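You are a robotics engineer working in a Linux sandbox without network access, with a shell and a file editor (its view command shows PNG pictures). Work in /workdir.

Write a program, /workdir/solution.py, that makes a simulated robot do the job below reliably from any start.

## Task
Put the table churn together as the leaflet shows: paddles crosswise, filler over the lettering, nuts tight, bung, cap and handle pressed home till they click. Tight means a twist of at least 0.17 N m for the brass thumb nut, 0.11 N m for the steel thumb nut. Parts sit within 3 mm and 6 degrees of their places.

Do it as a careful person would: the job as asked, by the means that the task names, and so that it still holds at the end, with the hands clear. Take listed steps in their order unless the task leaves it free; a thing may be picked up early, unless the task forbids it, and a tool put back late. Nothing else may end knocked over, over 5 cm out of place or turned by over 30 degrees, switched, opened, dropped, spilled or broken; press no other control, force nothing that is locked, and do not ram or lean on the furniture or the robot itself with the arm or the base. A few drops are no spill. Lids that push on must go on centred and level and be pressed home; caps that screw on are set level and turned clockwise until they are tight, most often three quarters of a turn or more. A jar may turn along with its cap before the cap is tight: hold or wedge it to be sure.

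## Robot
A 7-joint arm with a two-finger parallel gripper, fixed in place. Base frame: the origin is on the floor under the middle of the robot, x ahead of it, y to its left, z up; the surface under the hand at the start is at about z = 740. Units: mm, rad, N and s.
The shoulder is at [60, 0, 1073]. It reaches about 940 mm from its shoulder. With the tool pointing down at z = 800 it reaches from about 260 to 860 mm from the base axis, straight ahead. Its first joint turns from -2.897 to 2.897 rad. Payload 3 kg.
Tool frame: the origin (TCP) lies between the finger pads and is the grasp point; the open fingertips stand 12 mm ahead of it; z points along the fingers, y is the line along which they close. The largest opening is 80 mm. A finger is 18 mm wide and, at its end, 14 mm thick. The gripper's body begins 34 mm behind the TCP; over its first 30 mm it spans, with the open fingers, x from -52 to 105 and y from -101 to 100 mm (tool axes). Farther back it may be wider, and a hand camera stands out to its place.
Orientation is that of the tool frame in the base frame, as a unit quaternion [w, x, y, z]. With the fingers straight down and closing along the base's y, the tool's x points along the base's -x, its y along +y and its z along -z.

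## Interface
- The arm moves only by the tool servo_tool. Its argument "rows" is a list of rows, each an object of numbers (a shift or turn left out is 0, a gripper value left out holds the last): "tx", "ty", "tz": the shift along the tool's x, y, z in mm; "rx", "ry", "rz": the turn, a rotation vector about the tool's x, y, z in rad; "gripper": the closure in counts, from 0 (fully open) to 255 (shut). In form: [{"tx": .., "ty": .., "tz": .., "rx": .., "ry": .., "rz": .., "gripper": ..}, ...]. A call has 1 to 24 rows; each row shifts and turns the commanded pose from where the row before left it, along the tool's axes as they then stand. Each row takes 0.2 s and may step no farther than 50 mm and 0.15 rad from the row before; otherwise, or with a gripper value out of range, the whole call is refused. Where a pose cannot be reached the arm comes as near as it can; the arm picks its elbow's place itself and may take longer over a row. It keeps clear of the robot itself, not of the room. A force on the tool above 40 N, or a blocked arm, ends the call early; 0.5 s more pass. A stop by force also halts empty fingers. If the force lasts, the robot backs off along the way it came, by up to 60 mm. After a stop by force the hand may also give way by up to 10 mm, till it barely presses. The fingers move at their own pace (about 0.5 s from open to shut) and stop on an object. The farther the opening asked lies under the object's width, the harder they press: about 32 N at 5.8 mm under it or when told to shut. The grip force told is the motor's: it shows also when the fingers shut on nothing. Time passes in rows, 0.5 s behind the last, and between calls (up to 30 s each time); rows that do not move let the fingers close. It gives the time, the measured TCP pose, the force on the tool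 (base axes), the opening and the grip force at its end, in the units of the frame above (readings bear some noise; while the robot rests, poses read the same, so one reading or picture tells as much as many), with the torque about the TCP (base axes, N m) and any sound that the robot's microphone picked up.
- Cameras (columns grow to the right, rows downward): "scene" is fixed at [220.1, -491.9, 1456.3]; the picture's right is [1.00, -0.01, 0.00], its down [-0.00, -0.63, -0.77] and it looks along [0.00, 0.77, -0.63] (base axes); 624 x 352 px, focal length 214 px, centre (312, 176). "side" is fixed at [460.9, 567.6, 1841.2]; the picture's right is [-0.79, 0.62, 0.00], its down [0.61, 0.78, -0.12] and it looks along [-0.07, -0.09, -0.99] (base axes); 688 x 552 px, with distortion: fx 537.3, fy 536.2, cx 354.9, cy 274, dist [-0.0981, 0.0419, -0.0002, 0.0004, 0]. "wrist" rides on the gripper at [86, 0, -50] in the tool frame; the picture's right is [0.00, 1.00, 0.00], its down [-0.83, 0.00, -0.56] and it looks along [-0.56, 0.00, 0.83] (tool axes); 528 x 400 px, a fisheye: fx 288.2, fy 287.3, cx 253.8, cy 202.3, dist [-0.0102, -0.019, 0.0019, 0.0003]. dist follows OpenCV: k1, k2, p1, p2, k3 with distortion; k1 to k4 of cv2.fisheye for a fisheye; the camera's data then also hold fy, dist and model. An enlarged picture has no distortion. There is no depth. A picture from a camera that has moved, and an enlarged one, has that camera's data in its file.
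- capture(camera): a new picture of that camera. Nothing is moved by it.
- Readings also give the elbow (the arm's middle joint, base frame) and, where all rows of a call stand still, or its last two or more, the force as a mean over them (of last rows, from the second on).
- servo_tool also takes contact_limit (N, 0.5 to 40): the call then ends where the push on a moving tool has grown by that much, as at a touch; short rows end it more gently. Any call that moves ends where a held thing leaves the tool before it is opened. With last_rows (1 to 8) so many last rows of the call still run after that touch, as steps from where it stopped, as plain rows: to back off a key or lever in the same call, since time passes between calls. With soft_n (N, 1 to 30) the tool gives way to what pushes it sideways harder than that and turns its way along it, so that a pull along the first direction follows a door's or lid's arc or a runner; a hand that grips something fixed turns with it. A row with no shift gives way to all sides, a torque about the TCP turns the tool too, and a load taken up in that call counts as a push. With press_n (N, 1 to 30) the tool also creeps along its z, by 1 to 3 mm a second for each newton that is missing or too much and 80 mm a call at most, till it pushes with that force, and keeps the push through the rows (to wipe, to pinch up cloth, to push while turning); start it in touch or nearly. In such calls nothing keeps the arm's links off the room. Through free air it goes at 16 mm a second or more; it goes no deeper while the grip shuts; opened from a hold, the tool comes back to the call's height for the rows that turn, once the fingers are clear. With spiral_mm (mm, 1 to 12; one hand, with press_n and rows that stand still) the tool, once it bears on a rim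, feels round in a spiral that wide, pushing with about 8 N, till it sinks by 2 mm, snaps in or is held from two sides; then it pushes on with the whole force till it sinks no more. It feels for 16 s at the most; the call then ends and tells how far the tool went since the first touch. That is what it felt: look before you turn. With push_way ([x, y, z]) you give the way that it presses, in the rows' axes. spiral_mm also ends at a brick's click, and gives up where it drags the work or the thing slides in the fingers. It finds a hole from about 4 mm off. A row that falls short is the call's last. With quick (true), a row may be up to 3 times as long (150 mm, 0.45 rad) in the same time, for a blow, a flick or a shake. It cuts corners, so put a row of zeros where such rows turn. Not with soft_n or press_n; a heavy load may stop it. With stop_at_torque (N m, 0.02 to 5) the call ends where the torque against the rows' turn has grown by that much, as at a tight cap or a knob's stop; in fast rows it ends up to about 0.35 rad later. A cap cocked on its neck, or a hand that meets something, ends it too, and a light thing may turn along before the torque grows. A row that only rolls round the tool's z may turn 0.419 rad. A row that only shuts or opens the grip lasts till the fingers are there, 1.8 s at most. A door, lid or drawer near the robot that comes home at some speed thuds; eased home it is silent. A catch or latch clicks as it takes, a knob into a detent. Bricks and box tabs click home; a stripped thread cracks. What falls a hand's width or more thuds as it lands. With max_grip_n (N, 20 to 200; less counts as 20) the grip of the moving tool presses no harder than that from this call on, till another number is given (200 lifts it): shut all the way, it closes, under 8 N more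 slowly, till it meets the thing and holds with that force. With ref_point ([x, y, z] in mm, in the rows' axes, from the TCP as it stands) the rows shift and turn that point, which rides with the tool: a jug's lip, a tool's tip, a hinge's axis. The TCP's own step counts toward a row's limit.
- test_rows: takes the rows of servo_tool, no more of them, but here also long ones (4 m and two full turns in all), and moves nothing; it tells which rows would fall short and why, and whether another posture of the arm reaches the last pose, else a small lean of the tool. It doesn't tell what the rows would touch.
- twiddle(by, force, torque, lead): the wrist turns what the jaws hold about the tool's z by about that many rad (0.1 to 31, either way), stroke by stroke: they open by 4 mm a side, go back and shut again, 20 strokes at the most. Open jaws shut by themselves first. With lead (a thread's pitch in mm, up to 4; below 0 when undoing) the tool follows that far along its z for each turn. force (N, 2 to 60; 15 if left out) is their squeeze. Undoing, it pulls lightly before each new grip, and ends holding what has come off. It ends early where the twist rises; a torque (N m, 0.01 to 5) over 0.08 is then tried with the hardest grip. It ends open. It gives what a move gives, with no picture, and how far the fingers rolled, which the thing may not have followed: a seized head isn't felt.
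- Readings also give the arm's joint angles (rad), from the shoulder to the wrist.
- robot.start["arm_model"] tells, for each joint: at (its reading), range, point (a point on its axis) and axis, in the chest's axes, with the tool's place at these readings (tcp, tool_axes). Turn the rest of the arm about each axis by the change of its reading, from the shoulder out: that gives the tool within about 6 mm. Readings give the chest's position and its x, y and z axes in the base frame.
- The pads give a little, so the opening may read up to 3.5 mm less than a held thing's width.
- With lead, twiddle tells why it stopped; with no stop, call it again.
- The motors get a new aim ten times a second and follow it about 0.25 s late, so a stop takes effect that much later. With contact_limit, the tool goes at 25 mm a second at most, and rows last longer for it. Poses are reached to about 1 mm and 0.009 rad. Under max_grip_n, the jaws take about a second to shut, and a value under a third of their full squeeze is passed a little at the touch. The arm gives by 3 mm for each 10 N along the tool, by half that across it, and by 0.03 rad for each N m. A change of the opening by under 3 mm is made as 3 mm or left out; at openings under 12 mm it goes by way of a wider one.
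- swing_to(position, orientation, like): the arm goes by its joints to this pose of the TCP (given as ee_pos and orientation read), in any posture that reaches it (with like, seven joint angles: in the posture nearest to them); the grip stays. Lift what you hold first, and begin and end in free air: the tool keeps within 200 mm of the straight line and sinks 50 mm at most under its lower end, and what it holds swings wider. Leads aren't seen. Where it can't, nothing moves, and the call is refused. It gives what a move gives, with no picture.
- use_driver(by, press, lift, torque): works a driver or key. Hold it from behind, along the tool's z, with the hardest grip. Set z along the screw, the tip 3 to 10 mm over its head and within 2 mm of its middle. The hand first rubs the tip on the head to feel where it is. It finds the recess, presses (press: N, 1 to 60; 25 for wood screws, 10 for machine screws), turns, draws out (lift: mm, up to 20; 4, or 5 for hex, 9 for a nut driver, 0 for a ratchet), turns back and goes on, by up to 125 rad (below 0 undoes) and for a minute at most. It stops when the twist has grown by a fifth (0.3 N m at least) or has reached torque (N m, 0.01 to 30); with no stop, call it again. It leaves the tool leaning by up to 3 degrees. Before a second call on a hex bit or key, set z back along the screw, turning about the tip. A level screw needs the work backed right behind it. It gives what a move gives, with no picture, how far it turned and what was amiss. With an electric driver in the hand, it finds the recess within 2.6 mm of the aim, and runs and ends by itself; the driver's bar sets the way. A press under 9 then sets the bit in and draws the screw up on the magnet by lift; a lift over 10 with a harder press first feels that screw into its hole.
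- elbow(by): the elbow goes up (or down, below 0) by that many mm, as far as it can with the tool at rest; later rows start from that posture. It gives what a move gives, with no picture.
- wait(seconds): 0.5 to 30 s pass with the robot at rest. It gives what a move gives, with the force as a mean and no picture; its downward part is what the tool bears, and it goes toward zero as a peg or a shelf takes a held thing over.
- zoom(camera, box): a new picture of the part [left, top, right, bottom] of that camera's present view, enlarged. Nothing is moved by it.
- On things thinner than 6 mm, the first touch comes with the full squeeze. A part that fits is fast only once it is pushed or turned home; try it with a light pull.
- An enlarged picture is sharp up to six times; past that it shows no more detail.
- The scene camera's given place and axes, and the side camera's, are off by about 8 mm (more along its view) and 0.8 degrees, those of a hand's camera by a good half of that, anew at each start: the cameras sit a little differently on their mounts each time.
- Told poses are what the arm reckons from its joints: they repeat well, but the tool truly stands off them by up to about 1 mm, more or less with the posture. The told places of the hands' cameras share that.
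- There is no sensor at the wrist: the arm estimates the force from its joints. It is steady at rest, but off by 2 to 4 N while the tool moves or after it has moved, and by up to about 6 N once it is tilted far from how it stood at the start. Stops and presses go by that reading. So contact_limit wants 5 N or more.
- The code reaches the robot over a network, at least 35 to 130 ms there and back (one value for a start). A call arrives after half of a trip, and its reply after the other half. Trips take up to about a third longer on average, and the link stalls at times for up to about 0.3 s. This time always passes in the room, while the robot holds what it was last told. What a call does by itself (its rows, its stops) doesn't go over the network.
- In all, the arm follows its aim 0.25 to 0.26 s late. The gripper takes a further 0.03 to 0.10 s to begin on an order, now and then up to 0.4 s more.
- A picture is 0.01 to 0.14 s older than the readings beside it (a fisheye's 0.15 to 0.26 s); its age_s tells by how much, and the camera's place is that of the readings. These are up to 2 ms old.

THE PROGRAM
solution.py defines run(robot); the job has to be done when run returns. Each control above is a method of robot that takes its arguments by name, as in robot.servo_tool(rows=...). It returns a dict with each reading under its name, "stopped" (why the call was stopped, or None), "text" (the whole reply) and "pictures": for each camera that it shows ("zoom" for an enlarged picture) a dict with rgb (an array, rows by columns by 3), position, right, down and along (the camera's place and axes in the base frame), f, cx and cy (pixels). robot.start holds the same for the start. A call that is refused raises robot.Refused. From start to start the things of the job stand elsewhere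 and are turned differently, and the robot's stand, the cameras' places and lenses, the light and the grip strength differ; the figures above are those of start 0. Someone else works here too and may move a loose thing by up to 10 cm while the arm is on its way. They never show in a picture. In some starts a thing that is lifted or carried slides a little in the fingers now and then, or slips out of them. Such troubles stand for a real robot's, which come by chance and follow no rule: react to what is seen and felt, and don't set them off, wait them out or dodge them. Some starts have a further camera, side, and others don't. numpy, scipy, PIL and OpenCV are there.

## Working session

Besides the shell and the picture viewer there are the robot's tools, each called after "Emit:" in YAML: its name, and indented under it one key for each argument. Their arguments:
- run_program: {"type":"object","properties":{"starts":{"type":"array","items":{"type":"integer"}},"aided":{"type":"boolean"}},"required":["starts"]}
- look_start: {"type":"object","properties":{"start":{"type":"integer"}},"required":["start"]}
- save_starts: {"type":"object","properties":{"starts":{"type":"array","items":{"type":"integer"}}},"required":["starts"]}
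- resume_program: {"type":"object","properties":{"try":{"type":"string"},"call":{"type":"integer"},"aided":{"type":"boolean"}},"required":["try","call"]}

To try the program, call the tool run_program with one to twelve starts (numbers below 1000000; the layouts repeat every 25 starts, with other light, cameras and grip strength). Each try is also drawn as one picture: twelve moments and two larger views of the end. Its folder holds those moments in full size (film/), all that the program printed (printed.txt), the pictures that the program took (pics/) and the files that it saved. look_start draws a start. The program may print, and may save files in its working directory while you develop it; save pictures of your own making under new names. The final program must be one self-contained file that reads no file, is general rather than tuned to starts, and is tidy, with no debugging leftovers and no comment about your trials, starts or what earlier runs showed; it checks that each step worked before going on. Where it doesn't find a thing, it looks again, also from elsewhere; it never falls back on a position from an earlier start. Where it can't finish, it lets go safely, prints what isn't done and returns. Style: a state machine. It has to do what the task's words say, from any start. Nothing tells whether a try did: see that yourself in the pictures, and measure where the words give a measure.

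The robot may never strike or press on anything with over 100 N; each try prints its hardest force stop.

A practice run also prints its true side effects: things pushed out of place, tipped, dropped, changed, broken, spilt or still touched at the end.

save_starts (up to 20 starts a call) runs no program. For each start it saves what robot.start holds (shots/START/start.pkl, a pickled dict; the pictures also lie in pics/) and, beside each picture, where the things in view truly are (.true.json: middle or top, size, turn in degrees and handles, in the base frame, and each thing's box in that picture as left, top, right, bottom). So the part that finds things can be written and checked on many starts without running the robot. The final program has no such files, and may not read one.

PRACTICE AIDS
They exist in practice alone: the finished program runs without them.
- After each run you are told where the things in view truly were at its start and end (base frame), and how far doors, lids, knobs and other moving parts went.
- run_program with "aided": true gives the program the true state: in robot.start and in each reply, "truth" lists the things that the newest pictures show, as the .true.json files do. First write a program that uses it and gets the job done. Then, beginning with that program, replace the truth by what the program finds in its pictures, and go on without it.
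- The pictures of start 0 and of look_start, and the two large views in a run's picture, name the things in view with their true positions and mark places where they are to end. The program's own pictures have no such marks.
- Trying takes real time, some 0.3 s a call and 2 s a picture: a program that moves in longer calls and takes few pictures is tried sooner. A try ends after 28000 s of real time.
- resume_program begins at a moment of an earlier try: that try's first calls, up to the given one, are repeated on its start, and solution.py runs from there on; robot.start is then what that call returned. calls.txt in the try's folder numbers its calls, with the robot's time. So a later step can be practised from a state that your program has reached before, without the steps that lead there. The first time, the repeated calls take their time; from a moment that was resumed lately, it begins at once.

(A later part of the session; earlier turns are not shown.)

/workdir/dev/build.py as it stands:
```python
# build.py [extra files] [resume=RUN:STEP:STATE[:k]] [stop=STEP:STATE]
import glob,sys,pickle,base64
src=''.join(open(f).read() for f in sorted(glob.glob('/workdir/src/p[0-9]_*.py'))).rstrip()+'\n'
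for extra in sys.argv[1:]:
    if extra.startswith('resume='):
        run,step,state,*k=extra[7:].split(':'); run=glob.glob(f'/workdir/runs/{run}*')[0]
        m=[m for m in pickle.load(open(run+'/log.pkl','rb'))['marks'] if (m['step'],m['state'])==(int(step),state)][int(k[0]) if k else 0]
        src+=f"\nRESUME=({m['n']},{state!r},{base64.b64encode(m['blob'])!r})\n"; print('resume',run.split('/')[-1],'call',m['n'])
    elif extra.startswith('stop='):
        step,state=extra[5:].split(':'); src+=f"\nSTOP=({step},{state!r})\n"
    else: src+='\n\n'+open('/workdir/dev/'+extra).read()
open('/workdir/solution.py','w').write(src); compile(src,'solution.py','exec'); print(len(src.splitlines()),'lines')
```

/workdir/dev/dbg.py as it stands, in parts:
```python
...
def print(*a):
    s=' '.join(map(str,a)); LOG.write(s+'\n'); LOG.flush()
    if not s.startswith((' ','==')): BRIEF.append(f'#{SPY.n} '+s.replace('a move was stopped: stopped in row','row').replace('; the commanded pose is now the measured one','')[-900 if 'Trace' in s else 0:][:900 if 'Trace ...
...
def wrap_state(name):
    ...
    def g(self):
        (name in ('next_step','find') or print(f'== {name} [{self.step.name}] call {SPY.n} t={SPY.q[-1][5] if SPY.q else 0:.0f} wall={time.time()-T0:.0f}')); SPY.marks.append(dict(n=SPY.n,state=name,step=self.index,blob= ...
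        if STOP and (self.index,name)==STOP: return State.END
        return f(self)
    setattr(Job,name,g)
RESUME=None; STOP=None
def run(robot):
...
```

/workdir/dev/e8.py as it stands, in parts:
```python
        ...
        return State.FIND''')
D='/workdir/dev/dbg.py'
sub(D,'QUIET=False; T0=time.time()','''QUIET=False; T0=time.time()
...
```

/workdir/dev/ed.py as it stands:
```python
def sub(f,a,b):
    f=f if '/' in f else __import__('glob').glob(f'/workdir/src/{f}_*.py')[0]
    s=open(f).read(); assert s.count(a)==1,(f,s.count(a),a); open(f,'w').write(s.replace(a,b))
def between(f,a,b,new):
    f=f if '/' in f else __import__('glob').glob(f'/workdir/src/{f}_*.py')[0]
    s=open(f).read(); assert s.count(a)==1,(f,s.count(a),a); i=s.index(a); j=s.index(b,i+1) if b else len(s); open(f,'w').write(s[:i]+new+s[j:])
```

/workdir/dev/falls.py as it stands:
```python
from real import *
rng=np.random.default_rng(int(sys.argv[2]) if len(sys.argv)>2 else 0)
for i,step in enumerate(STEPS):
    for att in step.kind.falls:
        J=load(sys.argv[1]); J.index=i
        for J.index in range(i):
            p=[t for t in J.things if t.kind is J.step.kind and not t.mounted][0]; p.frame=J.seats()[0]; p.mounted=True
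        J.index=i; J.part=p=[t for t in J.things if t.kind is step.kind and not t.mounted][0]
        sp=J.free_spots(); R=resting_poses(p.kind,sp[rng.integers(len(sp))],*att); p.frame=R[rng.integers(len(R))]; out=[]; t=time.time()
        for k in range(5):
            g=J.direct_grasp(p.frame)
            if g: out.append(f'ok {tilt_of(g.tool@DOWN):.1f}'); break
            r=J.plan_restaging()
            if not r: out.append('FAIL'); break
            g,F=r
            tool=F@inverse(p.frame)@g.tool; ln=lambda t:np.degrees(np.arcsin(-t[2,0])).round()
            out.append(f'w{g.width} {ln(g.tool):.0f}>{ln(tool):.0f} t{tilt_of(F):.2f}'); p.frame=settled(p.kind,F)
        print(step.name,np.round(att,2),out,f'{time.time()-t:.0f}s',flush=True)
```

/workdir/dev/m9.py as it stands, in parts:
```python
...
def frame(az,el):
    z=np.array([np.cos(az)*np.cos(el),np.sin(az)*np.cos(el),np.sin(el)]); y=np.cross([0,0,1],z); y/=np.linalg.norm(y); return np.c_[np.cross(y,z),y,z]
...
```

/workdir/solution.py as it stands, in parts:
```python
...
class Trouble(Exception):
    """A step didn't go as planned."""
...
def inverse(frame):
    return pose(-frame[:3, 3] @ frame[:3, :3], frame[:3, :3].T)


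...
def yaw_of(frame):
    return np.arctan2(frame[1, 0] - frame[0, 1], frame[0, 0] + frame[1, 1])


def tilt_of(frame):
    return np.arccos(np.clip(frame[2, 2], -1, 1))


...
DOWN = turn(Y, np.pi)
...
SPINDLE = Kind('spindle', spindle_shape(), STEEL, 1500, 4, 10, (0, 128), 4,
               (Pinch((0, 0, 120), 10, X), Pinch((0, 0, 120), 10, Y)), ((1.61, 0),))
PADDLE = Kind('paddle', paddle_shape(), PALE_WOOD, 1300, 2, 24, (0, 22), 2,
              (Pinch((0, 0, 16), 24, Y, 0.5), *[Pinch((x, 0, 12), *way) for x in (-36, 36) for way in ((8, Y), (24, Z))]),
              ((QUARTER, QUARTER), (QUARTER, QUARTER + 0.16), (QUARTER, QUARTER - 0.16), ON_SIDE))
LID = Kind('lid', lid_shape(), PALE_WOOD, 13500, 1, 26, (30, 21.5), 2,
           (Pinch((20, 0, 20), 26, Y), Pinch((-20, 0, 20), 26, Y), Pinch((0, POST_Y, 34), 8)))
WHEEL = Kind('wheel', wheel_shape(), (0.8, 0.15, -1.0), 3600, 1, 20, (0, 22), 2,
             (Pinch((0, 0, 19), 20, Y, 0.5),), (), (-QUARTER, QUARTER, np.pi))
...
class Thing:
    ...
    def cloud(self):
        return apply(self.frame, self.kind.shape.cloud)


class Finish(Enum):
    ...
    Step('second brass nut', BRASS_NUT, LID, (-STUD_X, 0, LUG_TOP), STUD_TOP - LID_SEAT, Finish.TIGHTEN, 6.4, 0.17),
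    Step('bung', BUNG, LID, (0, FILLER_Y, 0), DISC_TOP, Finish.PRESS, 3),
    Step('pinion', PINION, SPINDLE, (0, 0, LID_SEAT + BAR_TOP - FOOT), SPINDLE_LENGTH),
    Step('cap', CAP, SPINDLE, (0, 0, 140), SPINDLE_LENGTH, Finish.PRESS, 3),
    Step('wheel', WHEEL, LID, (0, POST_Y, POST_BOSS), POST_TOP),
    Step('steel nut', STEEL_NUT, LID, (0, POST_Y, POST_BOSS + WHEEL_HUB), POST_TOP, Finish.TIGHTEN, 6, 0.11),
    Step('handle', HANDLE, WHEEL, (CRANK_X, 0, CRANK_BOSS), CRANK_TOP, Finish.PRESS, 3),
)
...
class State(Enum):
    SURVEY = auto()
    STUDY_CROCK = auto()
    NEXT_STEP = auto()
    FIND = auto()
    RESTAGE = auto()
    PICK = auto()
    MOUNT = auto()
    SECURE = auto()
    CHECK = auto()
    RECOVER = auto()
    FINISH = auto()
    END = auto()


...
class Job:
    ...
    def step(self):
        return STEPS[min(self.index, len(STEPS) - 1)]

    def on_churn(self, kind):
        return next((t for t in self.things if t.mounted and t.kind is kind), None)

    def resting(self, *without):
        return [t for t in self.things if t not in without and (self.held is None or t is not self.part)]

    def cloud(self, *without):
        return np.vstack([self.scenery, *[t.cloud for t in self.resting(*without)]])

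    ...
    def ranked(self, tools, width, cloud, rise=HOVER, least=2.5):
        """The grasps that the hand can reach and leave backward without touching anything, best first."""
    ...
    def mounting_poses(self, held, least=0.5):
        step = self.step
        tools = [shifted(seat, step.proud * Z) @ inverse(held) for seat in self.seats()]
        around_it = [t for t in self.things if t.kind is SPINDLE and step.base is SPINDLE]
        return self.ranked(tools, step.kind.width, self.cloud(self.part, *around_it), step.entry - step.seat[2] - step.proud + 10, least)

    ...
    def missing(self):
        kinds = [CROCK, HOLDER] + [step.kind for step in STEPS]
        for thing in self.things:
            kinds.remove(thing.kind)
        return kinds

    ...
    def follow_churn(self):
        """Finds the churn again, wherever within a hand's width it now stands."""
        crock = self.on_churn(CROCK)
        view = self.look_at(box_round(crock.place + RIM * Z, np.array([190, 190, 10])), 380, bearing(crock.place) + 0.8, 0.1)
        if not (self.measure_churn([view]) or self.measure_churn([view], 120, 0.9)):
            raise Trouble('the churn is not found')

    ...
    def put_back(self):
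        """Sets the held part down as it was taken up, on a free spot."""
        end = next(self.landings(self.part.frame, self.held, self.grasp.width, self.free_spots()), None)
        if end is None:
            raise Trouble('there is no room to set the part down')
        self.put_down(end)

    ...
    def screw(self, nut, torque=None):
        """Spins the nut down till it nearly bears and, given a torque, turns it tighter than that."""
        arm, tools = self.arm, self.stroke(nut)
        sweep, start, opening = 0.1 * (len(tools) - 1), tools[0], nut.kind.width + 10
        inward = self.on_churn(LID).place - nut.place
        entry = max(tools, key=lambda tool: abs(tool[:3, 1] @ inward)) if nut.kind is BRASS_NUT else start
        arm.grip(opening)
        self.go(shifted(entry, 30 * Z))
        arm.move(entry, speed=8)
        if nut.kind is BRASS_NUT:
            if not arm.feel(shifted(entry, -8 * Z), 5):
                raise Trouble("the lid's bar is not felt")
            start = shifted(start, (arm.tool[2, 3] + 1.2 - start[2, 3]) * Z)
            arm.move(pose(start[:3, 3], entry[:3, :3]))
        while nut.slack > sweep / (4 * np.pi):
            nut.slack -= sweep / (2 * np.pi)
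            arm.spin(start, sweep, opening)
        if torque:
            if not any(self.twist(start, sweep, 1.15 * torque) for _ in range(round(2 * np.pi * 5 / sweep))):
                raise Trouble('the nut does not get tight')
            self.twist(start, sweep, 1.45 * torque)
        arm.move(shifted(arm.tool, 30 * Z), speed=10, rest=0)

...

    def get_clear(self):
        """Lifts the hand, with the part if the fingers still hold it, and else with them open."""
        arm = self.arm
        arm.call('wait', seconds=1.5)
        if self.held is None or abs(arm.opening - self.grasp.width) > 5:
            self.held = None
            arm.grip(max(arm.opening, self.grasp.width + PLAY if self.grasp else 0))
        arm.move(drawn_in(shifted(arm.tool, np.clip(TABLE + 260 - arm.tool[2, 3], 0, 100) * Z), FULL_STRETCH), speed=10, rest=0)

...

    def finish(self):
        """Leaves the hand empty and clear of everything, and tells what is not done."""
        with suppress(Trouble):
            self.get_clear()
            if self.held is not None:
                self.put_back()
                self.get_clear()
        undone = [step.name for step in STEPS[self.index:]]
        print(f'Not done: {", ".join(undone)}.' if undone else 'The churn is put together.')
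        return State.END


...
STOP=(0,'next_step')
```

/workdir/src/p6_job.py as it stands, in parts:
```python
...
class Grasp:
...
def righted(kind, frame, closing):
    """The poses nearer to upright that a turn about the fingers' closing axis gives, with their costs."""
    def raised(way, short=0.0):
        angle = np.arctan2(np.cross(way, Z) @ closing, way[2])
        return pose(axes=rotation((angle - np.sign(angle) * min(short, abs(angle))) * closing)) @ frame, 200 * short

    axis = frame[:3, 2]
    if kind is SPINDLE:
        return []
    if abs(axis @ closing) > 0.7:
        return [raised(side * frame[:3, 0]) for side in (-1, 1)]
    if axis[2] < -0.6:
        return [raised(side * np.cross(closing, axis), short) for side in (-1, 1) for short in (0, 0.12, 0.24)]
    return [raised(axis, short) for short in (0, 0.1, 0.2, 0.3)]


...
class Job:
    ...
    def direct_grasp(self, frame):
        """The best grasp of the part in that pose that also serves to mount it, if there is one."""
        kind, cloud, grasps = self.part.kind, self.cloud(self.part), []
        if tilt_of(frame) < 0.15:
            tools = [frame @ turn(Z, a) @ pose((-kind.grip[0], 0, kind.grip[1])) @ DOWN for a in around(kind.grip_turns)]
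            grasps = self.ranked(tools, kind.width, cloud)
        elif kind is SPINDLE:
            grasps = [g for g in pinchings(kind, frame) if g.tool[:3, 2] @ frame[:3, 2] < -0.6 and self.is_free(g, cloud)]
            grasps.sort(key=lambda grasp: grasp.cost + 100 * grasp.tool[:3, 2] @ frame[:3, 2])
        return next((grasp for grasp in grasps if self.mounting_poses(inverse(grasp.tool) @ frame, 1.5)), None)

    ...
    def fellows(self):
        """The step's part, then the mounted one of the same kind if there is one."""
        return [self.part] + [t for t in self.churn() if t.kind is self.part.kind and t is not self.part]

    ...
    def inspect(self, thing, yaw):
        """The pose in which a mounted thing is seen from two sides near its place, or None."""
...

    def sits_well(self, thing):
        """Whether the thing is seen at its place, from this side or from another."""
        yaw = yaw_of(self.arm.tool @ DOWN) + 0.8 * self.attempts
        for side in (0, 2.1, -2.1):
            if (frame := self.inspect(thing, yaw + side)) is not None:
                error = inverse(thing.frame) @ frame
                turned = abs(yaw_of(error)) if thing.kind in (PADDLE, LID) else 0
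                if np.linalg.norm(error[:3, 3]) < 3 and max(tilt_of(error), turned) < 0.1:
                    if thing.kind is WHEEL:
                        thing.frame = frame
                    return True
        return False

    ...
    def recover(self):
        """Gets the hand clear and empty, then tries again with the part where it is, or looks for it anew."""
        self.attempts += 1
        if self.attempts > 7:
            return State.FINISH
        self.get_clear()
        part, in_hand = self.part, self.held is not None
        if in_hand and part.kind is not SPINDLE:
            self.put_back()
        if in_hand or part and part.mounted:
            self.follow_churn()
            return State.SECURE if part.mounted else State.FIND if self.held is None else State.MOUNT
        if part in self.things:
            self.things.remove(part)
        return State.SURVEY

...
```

```bash
cd /workdir/dev; python3 - <<'E'
from ed import *
sub('p6',"        return [raised(side * frame[:3, 0]) for side in (-1, 1)]","        return [raised(side * frame[:3, 0]) for side in (-1, 1) if abs(frame[2, 0]) < 0.7]")
E
timeout 250 python3 falls.py 026_start6 2 | grep -i "paddle\|spindle"; python3 -m pyflakes --version 2>&1 | head -1; python3 build.py dbg.py; sed -n '/    def put_down/,/    def way_in/p' ../src/p6_job.py
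```

```text
spindle [1.61 0.  ] ['ok 1.0'] 0s
first paddle [1.57 1.57] ['w24 32>-58 t1.57', 'w8 41>-49 t0.00', 'ok 0.0'] 0s
first paddle [1.57 1.73] ['w24 -23>58 t1.57', 'w8 41>-49 t0.00', 'ok 0.0'] 0s
first paddle [1.57 1.41] ['w24 -32>49 t1.57', 'w8 41>-49 t0.00', 'ok 0.0'] 0s
first paddle [1.57 0.  ] ['w8 46>-44 t0.00', 'ok 0.0'] 0s
second paddle [1.57 1.57] ['w24 37>-53 t1.57', 'w8 32>-58 t0.00', 'ok 0.0'] 0s
second paddle [1.57 1.73] ['w24 -41>58 t1.57', 'w8 46>-44 t0.00', 'ok 0.0'] 0s
second paddle [1.57 1.41] ['w24 28>-53 t1.57', 'w8 32>-58 t0.00', 'ok 0.0'] 0s
second paddle [1.57 0.  ] ['w8 46>-44 t0.00', 'ok 0.0'] 0s
python3.13: No module named pyflakes
2059 lines
    def put_down(self, end):
        """Sets the held part on the table in that pose and backs off."""
        arm, part = self.arm, self.part
        self.go(shifted(end @ inverse(self.held), 30 * Z))
        if self.measure_held() and part.kind.symmetry == 0:
            end = end @ turn(Z, yaw_of(inverse(end) @ arm.tool @ self.held))
        tool = end @ inverse(self.held)
        arm.move(shifted(tool, max(8, 5 - height_over_table(tool, arm.opening)) * Z), speed=10)
        arm.feel(shifted(tool, -6 * Z), 5)
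        arm.move(shifted(arm.tool, 1.2 * Z), rest=2)
        self.let_go()
        part.frame = settled(part.kind, part.frame)
        arm.move(backed_off(arm.tool, 25), speed=8, rest=0)
        arm.move(shifted(arm.tool, 30 * Z), rest=0)

    def put_back(self):
        """Sets the held part down as it was taken up, on a free spot."""
        end = next(self.landings(self.part.frame, self.held, self.grasp.width, self.free_spots()), None)
        if end is None:
            raise Trouble('there is no room to set the part down')
        self.put_down(end)

    def restage(self):
        """Sets the part down again, nearer to upright or in easier reach."""
        if self.take():
            self.put_down(self.landing)
        return State.FIND

    def pick(self):
        return State.MOUNT if self.take() else State.FIND

    def sight(self, tool):
        """Measures the held part and its seat from both sides of the pose from which it will go on."""
        step, arm, views = self.step, self.arm, []
        base = self.on_churn(step.base)
        peg = apply(base.frame, (*step.seat[:2], step.entry))
        body = self.on_churn(LID) or self.on_churn(CROCK)
        height = peg[2] + 18 - (tool @ self.held)[2, 3]
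        if step.kind is SPINDLE:
            height += 95
        back, aside = (75, 50) if step.kind is LID else (0, 30)
        stands = [shifted(tool, height * Z + tool[:3, :3] @ (-back, side * aside, 0)) for side in (-1, 1)]
        stands.sort(key=lambda stand: gap(stand, arm.tool)[0])
        for stand in stands:
            while clearance(stand, arm.opening, self.cloud(), self.load()) < 13:
                stand = shifted(stand, 5 * Z)
            self.go(drawn_in(stand, FULL_STRETCH))
            if views and not self.measure_held():
                raise Trouble('the part is not seen between the fingers')
            top = apply(body.frame, (0, 0, RIM if body.kind is CROCK else BAR_TOP))
            views.append(arm.look(np.vstack([box_round(peg, 22), box_round(top, (50, 50, 5))]), (step.kind.shape, self.held)))
        if not self.measure_churn(views):
            raise Trouble('the churn is not where it was seen')
        if step.base is SPINDLE and not self.measure_spindle(base, views):
            raise Trouble('the spindle is not seen')
        if step.kind is LID:
            self.measure_spindle(self.on_churn(SPINDLE), views)
        if step.base is WHEEL and not self.measure_wheel(views):
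            raise Trouble('the wheel is not seen')
        return views

    def way_in(self, views):
```

```bash
cd /workdir/dev; python3 - <<'E'
from ed import *
between('p6','    def sits_well','    def get_clear','''    def examine(self, thing):
        """Where the thing is seen near its place, if at all, and whether it sits there; in doubt it looks from other sides."""
        yaw, seen = yaw_of(self.arm.tool @ DOWN) + 0.8 * self.attempts, None
        for side in (0, 2.1, -2.1):
            if (frame := self.inspect(thing, yaw + side)) is not None:
                seen, error = frame, inverse(thing.frame) @ frame
                turned = abs(yaw_of(error)) if thing.kind in (PADDLE, LID) else 0
                if np.linalg.norm(error[:3, 3]) < 3 and max(tilt_of(error), turned) < 0.1:
                    return seen, True
        return seen, False

    def check(self):
        """Goes on only if the part, and its fellow if it has one, are seen at their places."""
        self.follow_churn()
        for thing in self.fellows():
            seen, seated = self.examine(thing)
            if not seated:
                raise Trouble(f'the {thing.kind.name} is not seen at its place')
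            if thing.kind is WHEEL:
                thing.frame = seen
        self.index += 1
        return State.NEXT_STEP

    def rework(self):
        """For a part left on the churn: secures it again, takes it off again, or looks for it on the table."""
        part, finish = self.part, self.step.finish
        self.follow_churn()
        seen, seated = self.examine(part)
        if seen is None:
            self.things.remove(part)
            return State.SURVEY
        if seated or finish in (Finish.RUN_DOWN, Finish.TIGHTEN) or finish is Finish.PRESS and self.attempts % 3:
            return State.SECURE
        part.frame, part.mounted = seen, False
        return State.FIND

''')
sub('p6','''    RECOVER = auto()
''','''    REWORK = auto()
    RECOVER = auto()
''')
between('p6','        part, in_hand = self.part','    def finish','''        part = self.part
        if self.held is not None:
            if part.kind is not SPINDLE:
                self.put_back()
            self.follow_churn()
            return State.FIND if self.held is None else State.MOUNT
        if part and part.mounted and part not in self.things and part.kind in self.missing():
            self.things.append(part)
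        if part in self.things and part.mounted:
            return State.REWORK
        if part in self.things:
            self.things.remove(part)
        return State.SURVEY

''')
sub('p6',"        kind, cloud, grasps = self.part.kind, self.cloud(self.part), []\n","        kind, cloud, grasps = self.part.kind, self.cloud(self.part, *self.threaded()), []\n")
between('p6',"        around_it = [t","        return self.ranked(tools, step.kind.width","")
sub('p6',"self.cloud(self.part, *around_it)","self.cloud(self.part, *self.threaded())")
sub('p6','''    def resting(self, *without):''','''    def threaded(self):
        """The spindle, if the step's part goes on it: it passes between the fingers and is no obstacle."""
        return [self.on_churn(SPINDLE)] if self.step.base is SPINDLE else []

    def resting(self, *without):''')
sub('p6',"range(round(2 * np.pi * 5 / sweep))","range(round(2 * np.pi * 4 / sweep))")
sub('p4',"DISC_TOP, Finish.PRESS, 3)","DISC_TOP, Finish.PRESS, 5)")
sub('p4',"SPINDLE_LENGTH, Finish.PRESS, 3)","SPINDLE_LENGTH, Finish.PRESS, 2)")
sub('p4',"CRANK_TOP, Finish.PRESS, 3)","CRANK_TOP, Finish.PRESS, 1)")
f='/workdir/dev/dbg.py'
sub(f,"        if STOP and (self.index,name)==STOP: return State.END","        if STOP and (self.index,name)==STOP or time.time()-T0>LIMIT: return State.END")
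sub(f,"RESUME=None; STOP=None","RESUME=None; STOP=None; LIMIT=4200")
E
cat > lint.py <<'E'
# crude lint: undefined global names and unused definitions in solution.py
import ast,builtins,re,sys,symtable
src=open('/workdir/solution.py').read(); top=symtable.symtable(src,'s','exec'); G={s.get_name() for s in top.get_symbols() if s.is_assigned() or s.is_imported() or s.is_namespace()}
def walk(t):
    for s in t.get_symbols():
        if s.is_global() and s.is_referenced() and s.get_name() not in G and not hasattr(builtins,s.get_name()): print('undefined',s.get_name(),'in',t.get_name())
    for c in t.get_children(): walk(c)
walk(top); tree=ast.parse(src)
for n in G|{n.name for n in ast.walk(tree) if isinstance(n,ast.FunctionDef)}:
    if len(re.findall(r'\b'+n+r'\b',src,re.I))<2: print('unused',n)
for c in [n for n in tree.body if isinstance(n,ast.ClassDef) and n.name in('Job','Arm')]:
    have={n.name for n in c.body if isinstance(n,ast.FunctionDef)}|{n.attr for n in ast.walk(c) if isinstance(n,ast.Attribute) and isinstance(n.ctx,ast.Store)}
    for n in ast.walk(c):
        if isinstance(n,ast.Attribute) and isinstance(n.value,ast.Name) and n.value.id=='self' and n.attr not in have: print('no attr',c.name,n.attr)
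print('longest line',max(map(len,src.splitlines())))
E
python3 build.py; python3 lint.py; python3 build.py dbg.py; timeout 200 python3 real.py 026_start6 027_start13
```

```text
1953 lines
unused field
longest line 143
2082 lines
026_start6 ['handle r=468 w21 -46>42 t0.0']
027_start13 ['collar r=678 w26 -23>-23 t0.0', 'second paddle r=794 w8 14>14 t0.0', 'second brass nut r=708 w22 14>14 t0.0', 'bung r=528 w29 23>23 t0.0', 'handle r=789 w21 32>-57 t0.0']
```

```bash
cd /workdir; ls; ls runs | tail -20; wc -l src/*.py solution.py; cat dev/dbg.py
```

```text
chk.py
dev
mont.py
pics
runs
shots
solution.py
src
start0
summ.py
024_start0
025_start1
025_start2
025_start3
025_start4
025_start5
025_start6
026_start3
026_start4
026_start6
027_start10
027_start11
027_start12
027_start13
027_start14
027_start15
027_start16
027_start7
027_start8
027_start9
   104 src/p0_base.py
   299 src/p1_shapes.py
   198 src/p2_vision.py
   245 src/p3_arm.py
   129 src/p4_parts.py
   146 src/p5_table.py
   832 src/p6_job.py
  2082 solution.py
  4035 total
# ---- debugging harness (never part of the final program)
import zlib, pickle, sys, time, base64, traceback
KINDS={k.name:k for k in list(globals().values()) if isinstance(k,Kind)}
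SHAPES={id(k.shape):n for n,k in KINDS.items()}; SHAPES[id(STUD)]='stud'
NAMES={'churn crock':'crock','churn spindle':'spindle','churn paddle':'paddle','paddle collar':'collar','churn lid':'lid','churn pinion':'pinion','crank wheel':'wheel','brass thumb nut':'brass nut','spindle cap':'cap','steel thumb nut':'steel nut','crank handle':'handle','filler bung':'bung','spindle holder':'spindle holder'}
QUIET=False; T0=time.time()
import builtins, re
LOG=open('log.txt','w'); BRIEF=[]
def print(*a):
    s=' '.join(map(str,a)); LOG.write(s+'\n'); LOG.flush()
    if not s.startswith((' ','==')): BRIEF.append(f'#{SPY.n} '+s.replace('a move was stopped: stopped in row','row').replace('; the commanded pose is now the measured one','')[-900 if 'Trace' in s else 0:][:900 if 'Trace' in s else 110])
class Spy:
    def __init__(s,robot,n0=0):
        s.r=robot; s.Refused=robot.Refused; s.start=robot.start; s.n=n0; s.truth=[]; s.views={}; s.fits=[]; s.marks=[]; s.q=[]
    def __getattr__(s,name):
        f=getattr(s.r,name)
        def g(**k):
            r=f(**k); s.n+=1
            if 'truth' in r: s.truth=r['truth'] if isinstance(r['truth'],list) else r['truth']['things']
            if 'ee_pos' in r:
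                odd={a:b for a,b in k.items() if a!='rows'}; grip=[x['gripper'] for x in k.get('rows',[]) if 'gripper' in x]
                extra={a:b for a,b in r.items() if a not in ('stopped','text','time_s','ee_pos','orientation','wrist_force','moment','grip_width','grasp_force','joint angles','elbow','chest position','chest axes','pictures','truth',"joints allow a turn about the tool's z of") and 'mean' not in a and not a.startswith('stop') and not (name=='elbow' and a.startswith('out of'))}
                s.q.append((s.n,name,r['ee_pos'],r['joint angles'],r['elbow'],r['time_s']))
                if name=='twiddle' and not r['stopped']: return r
                if name=='swing_to': odd={'q':r['joint angles']}
                if name=='elbow': odd={'by':round(k['by']),'q':r['joint angles']}
                if QUIET is not None and (r['stopped'] or not QUIET) and (odd or grip or r['stopped'] or extra) and not (name=='elbow' or list(odd)==['contact_limit'] and not r['stopped'] and not extra):
                    print(f'   #{s.n} {name} {odd or ""} {grip or ""} p={r["ee_pos"]} F={r["wrist_force"]} M={r["moment"]} w={r["grip_width"]} {extra or ""} {(r["stopped"] or "").replace("the force on the tool changed by as much as was asked; the commanded pose now lies on the row's line, as far along as the tool got","TOUCH")[:300]}')
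            return r
        return g
def brief(T): return f'{T[:3,3].round(2)} yaw {np.degrees(yaw_of(T)):.1f} tilt {np.degrees(tilt_of(T)):.1f}'
def name_of(shape): return SHAPES.get(id(shape),'other')
def overlay(view,shape,T,others,text,name):
    im=np.uint8(view.image).copy(); P,uv,n=view.edges(shape,T,others)
    if len(P):
        off,st=view.nearest_edges(uv,n,3)
        for p,o,s in zip(uv,off,st): cv2.circle(im,tuple(np.int32(p*16)),16,(0,90,255) if abs(o)<1.5 and s>.3 else (255,0,255),-1,cv2.LINE_AA,4)
    cv2.putText(im,text,(4,20),0,.6,(0,0,0),4); cv2.putText(im,text,(4,20),0,.6,(255,255,0),1); cv2.imwrite(name,im[...,::-1],[cv2.IMWRITE_JPEG_QUALITY,85])
_look,_locate=Arm.look,locate
def look_(self,points=None,load=None):
    v=_look(self,points,load); v.n=SPY.n; v.truth=SPY.truth
    SPY.views[v.n]=dict(f=v.focal,c=v.centre,tool=v.tool,w=self.opening,truth=SPY.truth,mount=v.mount.copy(),load=load and (name_of(load[0]),load[1])); return v
Arm.look=look_
LOUD=[True]
def locate(views,shape,starts,reach,spread=ON_TABLE,others=(),*a,**k):
    t=time.process_time(); T,s=_locate(views,shape,starts,reach,spread,others,*a,**k)
    if LOUD[0] and not isinstance(views[0].n,str):
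        print(f'   fit#{views[0].n} {name_of(shape)} {s:.2f} {brief(T)} ({time.process_time()-t:.1f}s)')
        SPY.fits.append(dict(views=[v.n for v in views],shape=name_of(shape),starts=starts,reach=reach,spread=spread,others=[(name_of(x),y) for x,y in others],a=a,k=k,T=T,s=s,mount=views[0].mount.copy()))
        for v in views[:2]: overlay(v,shape,T,others,f'{v.n} {name_of(shape)} {s:.2f}',f'f{v.n:04d}_{name_of(shape).split()[0]}.jpg')
    return T,s
_held=Job.measure_held
def held_(self,*a):
    was=self.held; ok=_held(self,*a); print('   held',ok,brief(DOWN@self.held),'rot',rotation_vector((self.held@inverse(was))[:3,:3]).round(3),'moved',(self.held[:3,3]-was[:3,3]).round(2)); return ok
Job.measure_held=held_
_insert,_inspect,_calibrate=Job.insert,Job.inspect,calibrate
def insert_(self,last):
    try: _insert(self,last)
    finally: print('   proud',(self.arm.tool[:3,3]-last[:3,3]).round(1))
def inspect_(self,thing,yaw):
    F=_inspect(self,thing,yaw); E=None if F is None else inverse(thing.frame)@F
    print('   check',thing.kind.name,'NONE' if F is None else brief(E)); return F
def calibrate(views,pads,shape,frame):
    r=_calibrate(views,pads,shape,frame); print('   calib',round(r[1],2),pads.mount[:3,3].round(2),r[0][:3,3].round(1)); return r
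Job.insert,Job.inspect=insert_,inspect_
_rec=recognise
def recognise(view,kind,patch,white,others,*a):
    LOUD[0]=False; t=time.process_time(); T,s=_rec(view,kind,patch,white,others,*a); LOUD[0]=True
    if T is None: return T,s
    P=apply(T,kind.shape.patch); tint=tints(np.median(view.colours(view.project(P)[None])[0],0),white)
    for e in REC.values():
        if e[0] is not view: e[0]._maps={}
    REC.setdefault(view.n,[view,len(patch)*4,patch.mean(0),[]])[3].append((s,kind,T,tint,time.process_time()-t)); return T,s
REC={}
_ident=Job.identify
def ident_(self,*a):
    REC.clear(); _ident(self,*a)
    for n,(v,A,c,L) in REC.items():
        L.sort(key=lambda x:-x[0]); tr=[t for t in v.truth if t['name'] in NAMES]; tr=min(tr,key=lambda t:np.linalg.norm(c[:2]-t['centre'][:2])) if tr else None
        if self.surveys>1 or L[0][0]<.5 or len(L)>1 and L[1][0]>L[0][0]-.15 or tr and NAMES[tr['name']]!=L[0][1].name: print(f'   patch#{n} A={A} {c[:2].round()}',tr and (tr['name'],round(np.linalg.norm(c[:2]-tr['centre'][:2]))),L[0][3].round(2),' '.join(f'{k.name}={s:.2f}/t{tilt_of(T):.1f}' for s,k,T,*_ in L[:3]),f'{sum(x[4] for x in L):.1f}s')
        overlay(v,L[0][1].shape,L[0][2],(),f'{n} {L[0][1].name} {L[0][0]:.2f}',f'p{n:04d}.jpg')
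    REC.clear(); cv2.imwrite(f'map{SPY.n:04d}.png',255-255*self.table.covered[::-1])
Job.identify=ident_
def freeze(job):
    d={k:v for k,v in job.__dict__.items() if k not in ('arm','things','part','pads','table','scenery')}
    d['grasp']=job.grasp and (job.grasp.tool,job.grasp.width,job.grasp.cost)
    d['tablez']=None if job.table is None else zlib.compress(job.table.covered.tobytes())
    return dict(d=d,things=[(t.kind.name,t.frame.tolist(),t.mounted) for t in job.things],part=job.things.index(job.part) if job.part in job.things else None,mount=job.arm.mount.tolist(),told=job.arm.told_mount.tolist(),tool=job.arm.tool.tolist(),opening=job.arm.opening,lens={k:(v if k!='rgb' else None) for k,v in job.arm.lens.items()})
def thaw(robot,st):
    job=Job.__new__(Job); arm=job.arm=Arm.__new__(Arm); arm.robot=robot; arm.lens=dict(st['lens'],rgb=np.zeros((400,528,3))); arm.mount=np.array(st['mount']); arm.told_mount=np.array(st['told']); arm.tool=np.array(st['tool']); arm.opening=st['opening']; arm.reply={'joint angles':[0]*7}; arm.clicks=0
    job.landing=None; job.surveys=1; job.moves=0; job.calibrated=True; job.__dict__.update(st['d']); job.things=[Thing(KINDS[n],np.array(f),m) for n,f,m in st['things']]; job.part=None if st['part'] is None else job.things[st['part']]
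    job.grasp=job.grasp and Grasp(*job.grasp)
    job.pads=None; job.table=None; job.scenery=np.zeros((0,3))
    if job.__dict__.pop('tablez'):
        job.table=TableMap.__new__(TableMap); job.table.covered=np.frombuffer(zlib.decompress(st['d']['tablez']),np.uint8).reshape(1100,1100).copy(); job.scenery=job.table.scenery()
    return job
def truth_frame(t):
    kind=KINDS[NAMES[t['name']]]; c=np.array(t['centre']); yaw=np.radians(t['yaw'])
    if kind is HANDLE: F=standing(c,yaw)@turn(Y,-np.radians(t['tilt'])); return shifted(F,-21*F[:3,2])
    return standing((c[0],c[1],744.5 if kind is SPINDLE else TABLE),yaw)
def cheat_survey(self):
    seen={}
    for cam in ('side','scene'):
        SPY.capture(camera=cam)
        for t in SPY.truth: seen[(t['name'],tuple(t['centre']))]=t
    self.things=[Thing(KINDS[NAMES[t['name']]],truth_frame(t),t['name']=='churn crock') for t in seen.values() if t['name'] in NAMES]
    return State.STUDY_CROCK
def wrap_state(name):
    f=getattr(Job,name)
    def g(self):
        (name in ('next_step','find') or print(f'== {name} [{self.step.name}] call {SPY.n} t={SPY.q[-1][5] if SPY.q else 0:.0f} wall={time.time()-T0:.0f}')); SPY.marks.append(dict(n=SPY.n,state=name,step=self.index,blob=pickle.dumps(freeze(self))))
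        if STOP and (self.index,name)==STOP or time.time()-T0>LIMIT: return State.END
        return f(self)
    setattr(Job,name,g)
RESUME=None; STOP=None; LIMIT=4200
def run(robot):
    global SPY
    for s in State:
        if hasattr(Job,s.name.lower()): wrap_state(s.name.lower())
    try:
        if RESUME:
            n,state,blob=RESUME; SPY=Spy(robot,n); job=thaw(SPY,pickle.loads(base64.b64decode(blob))); job.run(State[state.upper()])
        else:
            SPY=Spy(robot); job=Job(SPY); job.run()
    except Exception: print(traceback.format_exc()[-1500:])
    builtins.print('\n'.join(BRIEF[-8:]),f'wall={time.time()-T0:.0f} rss={__import__("resource").getrusage(0).ru_maxrss//1024}')
    pickle.dump(dict(views=SPY.views,fits=SPY.fits,marks=SPY.marks,q=SPY.q),open('log.pkl','wb'))
```

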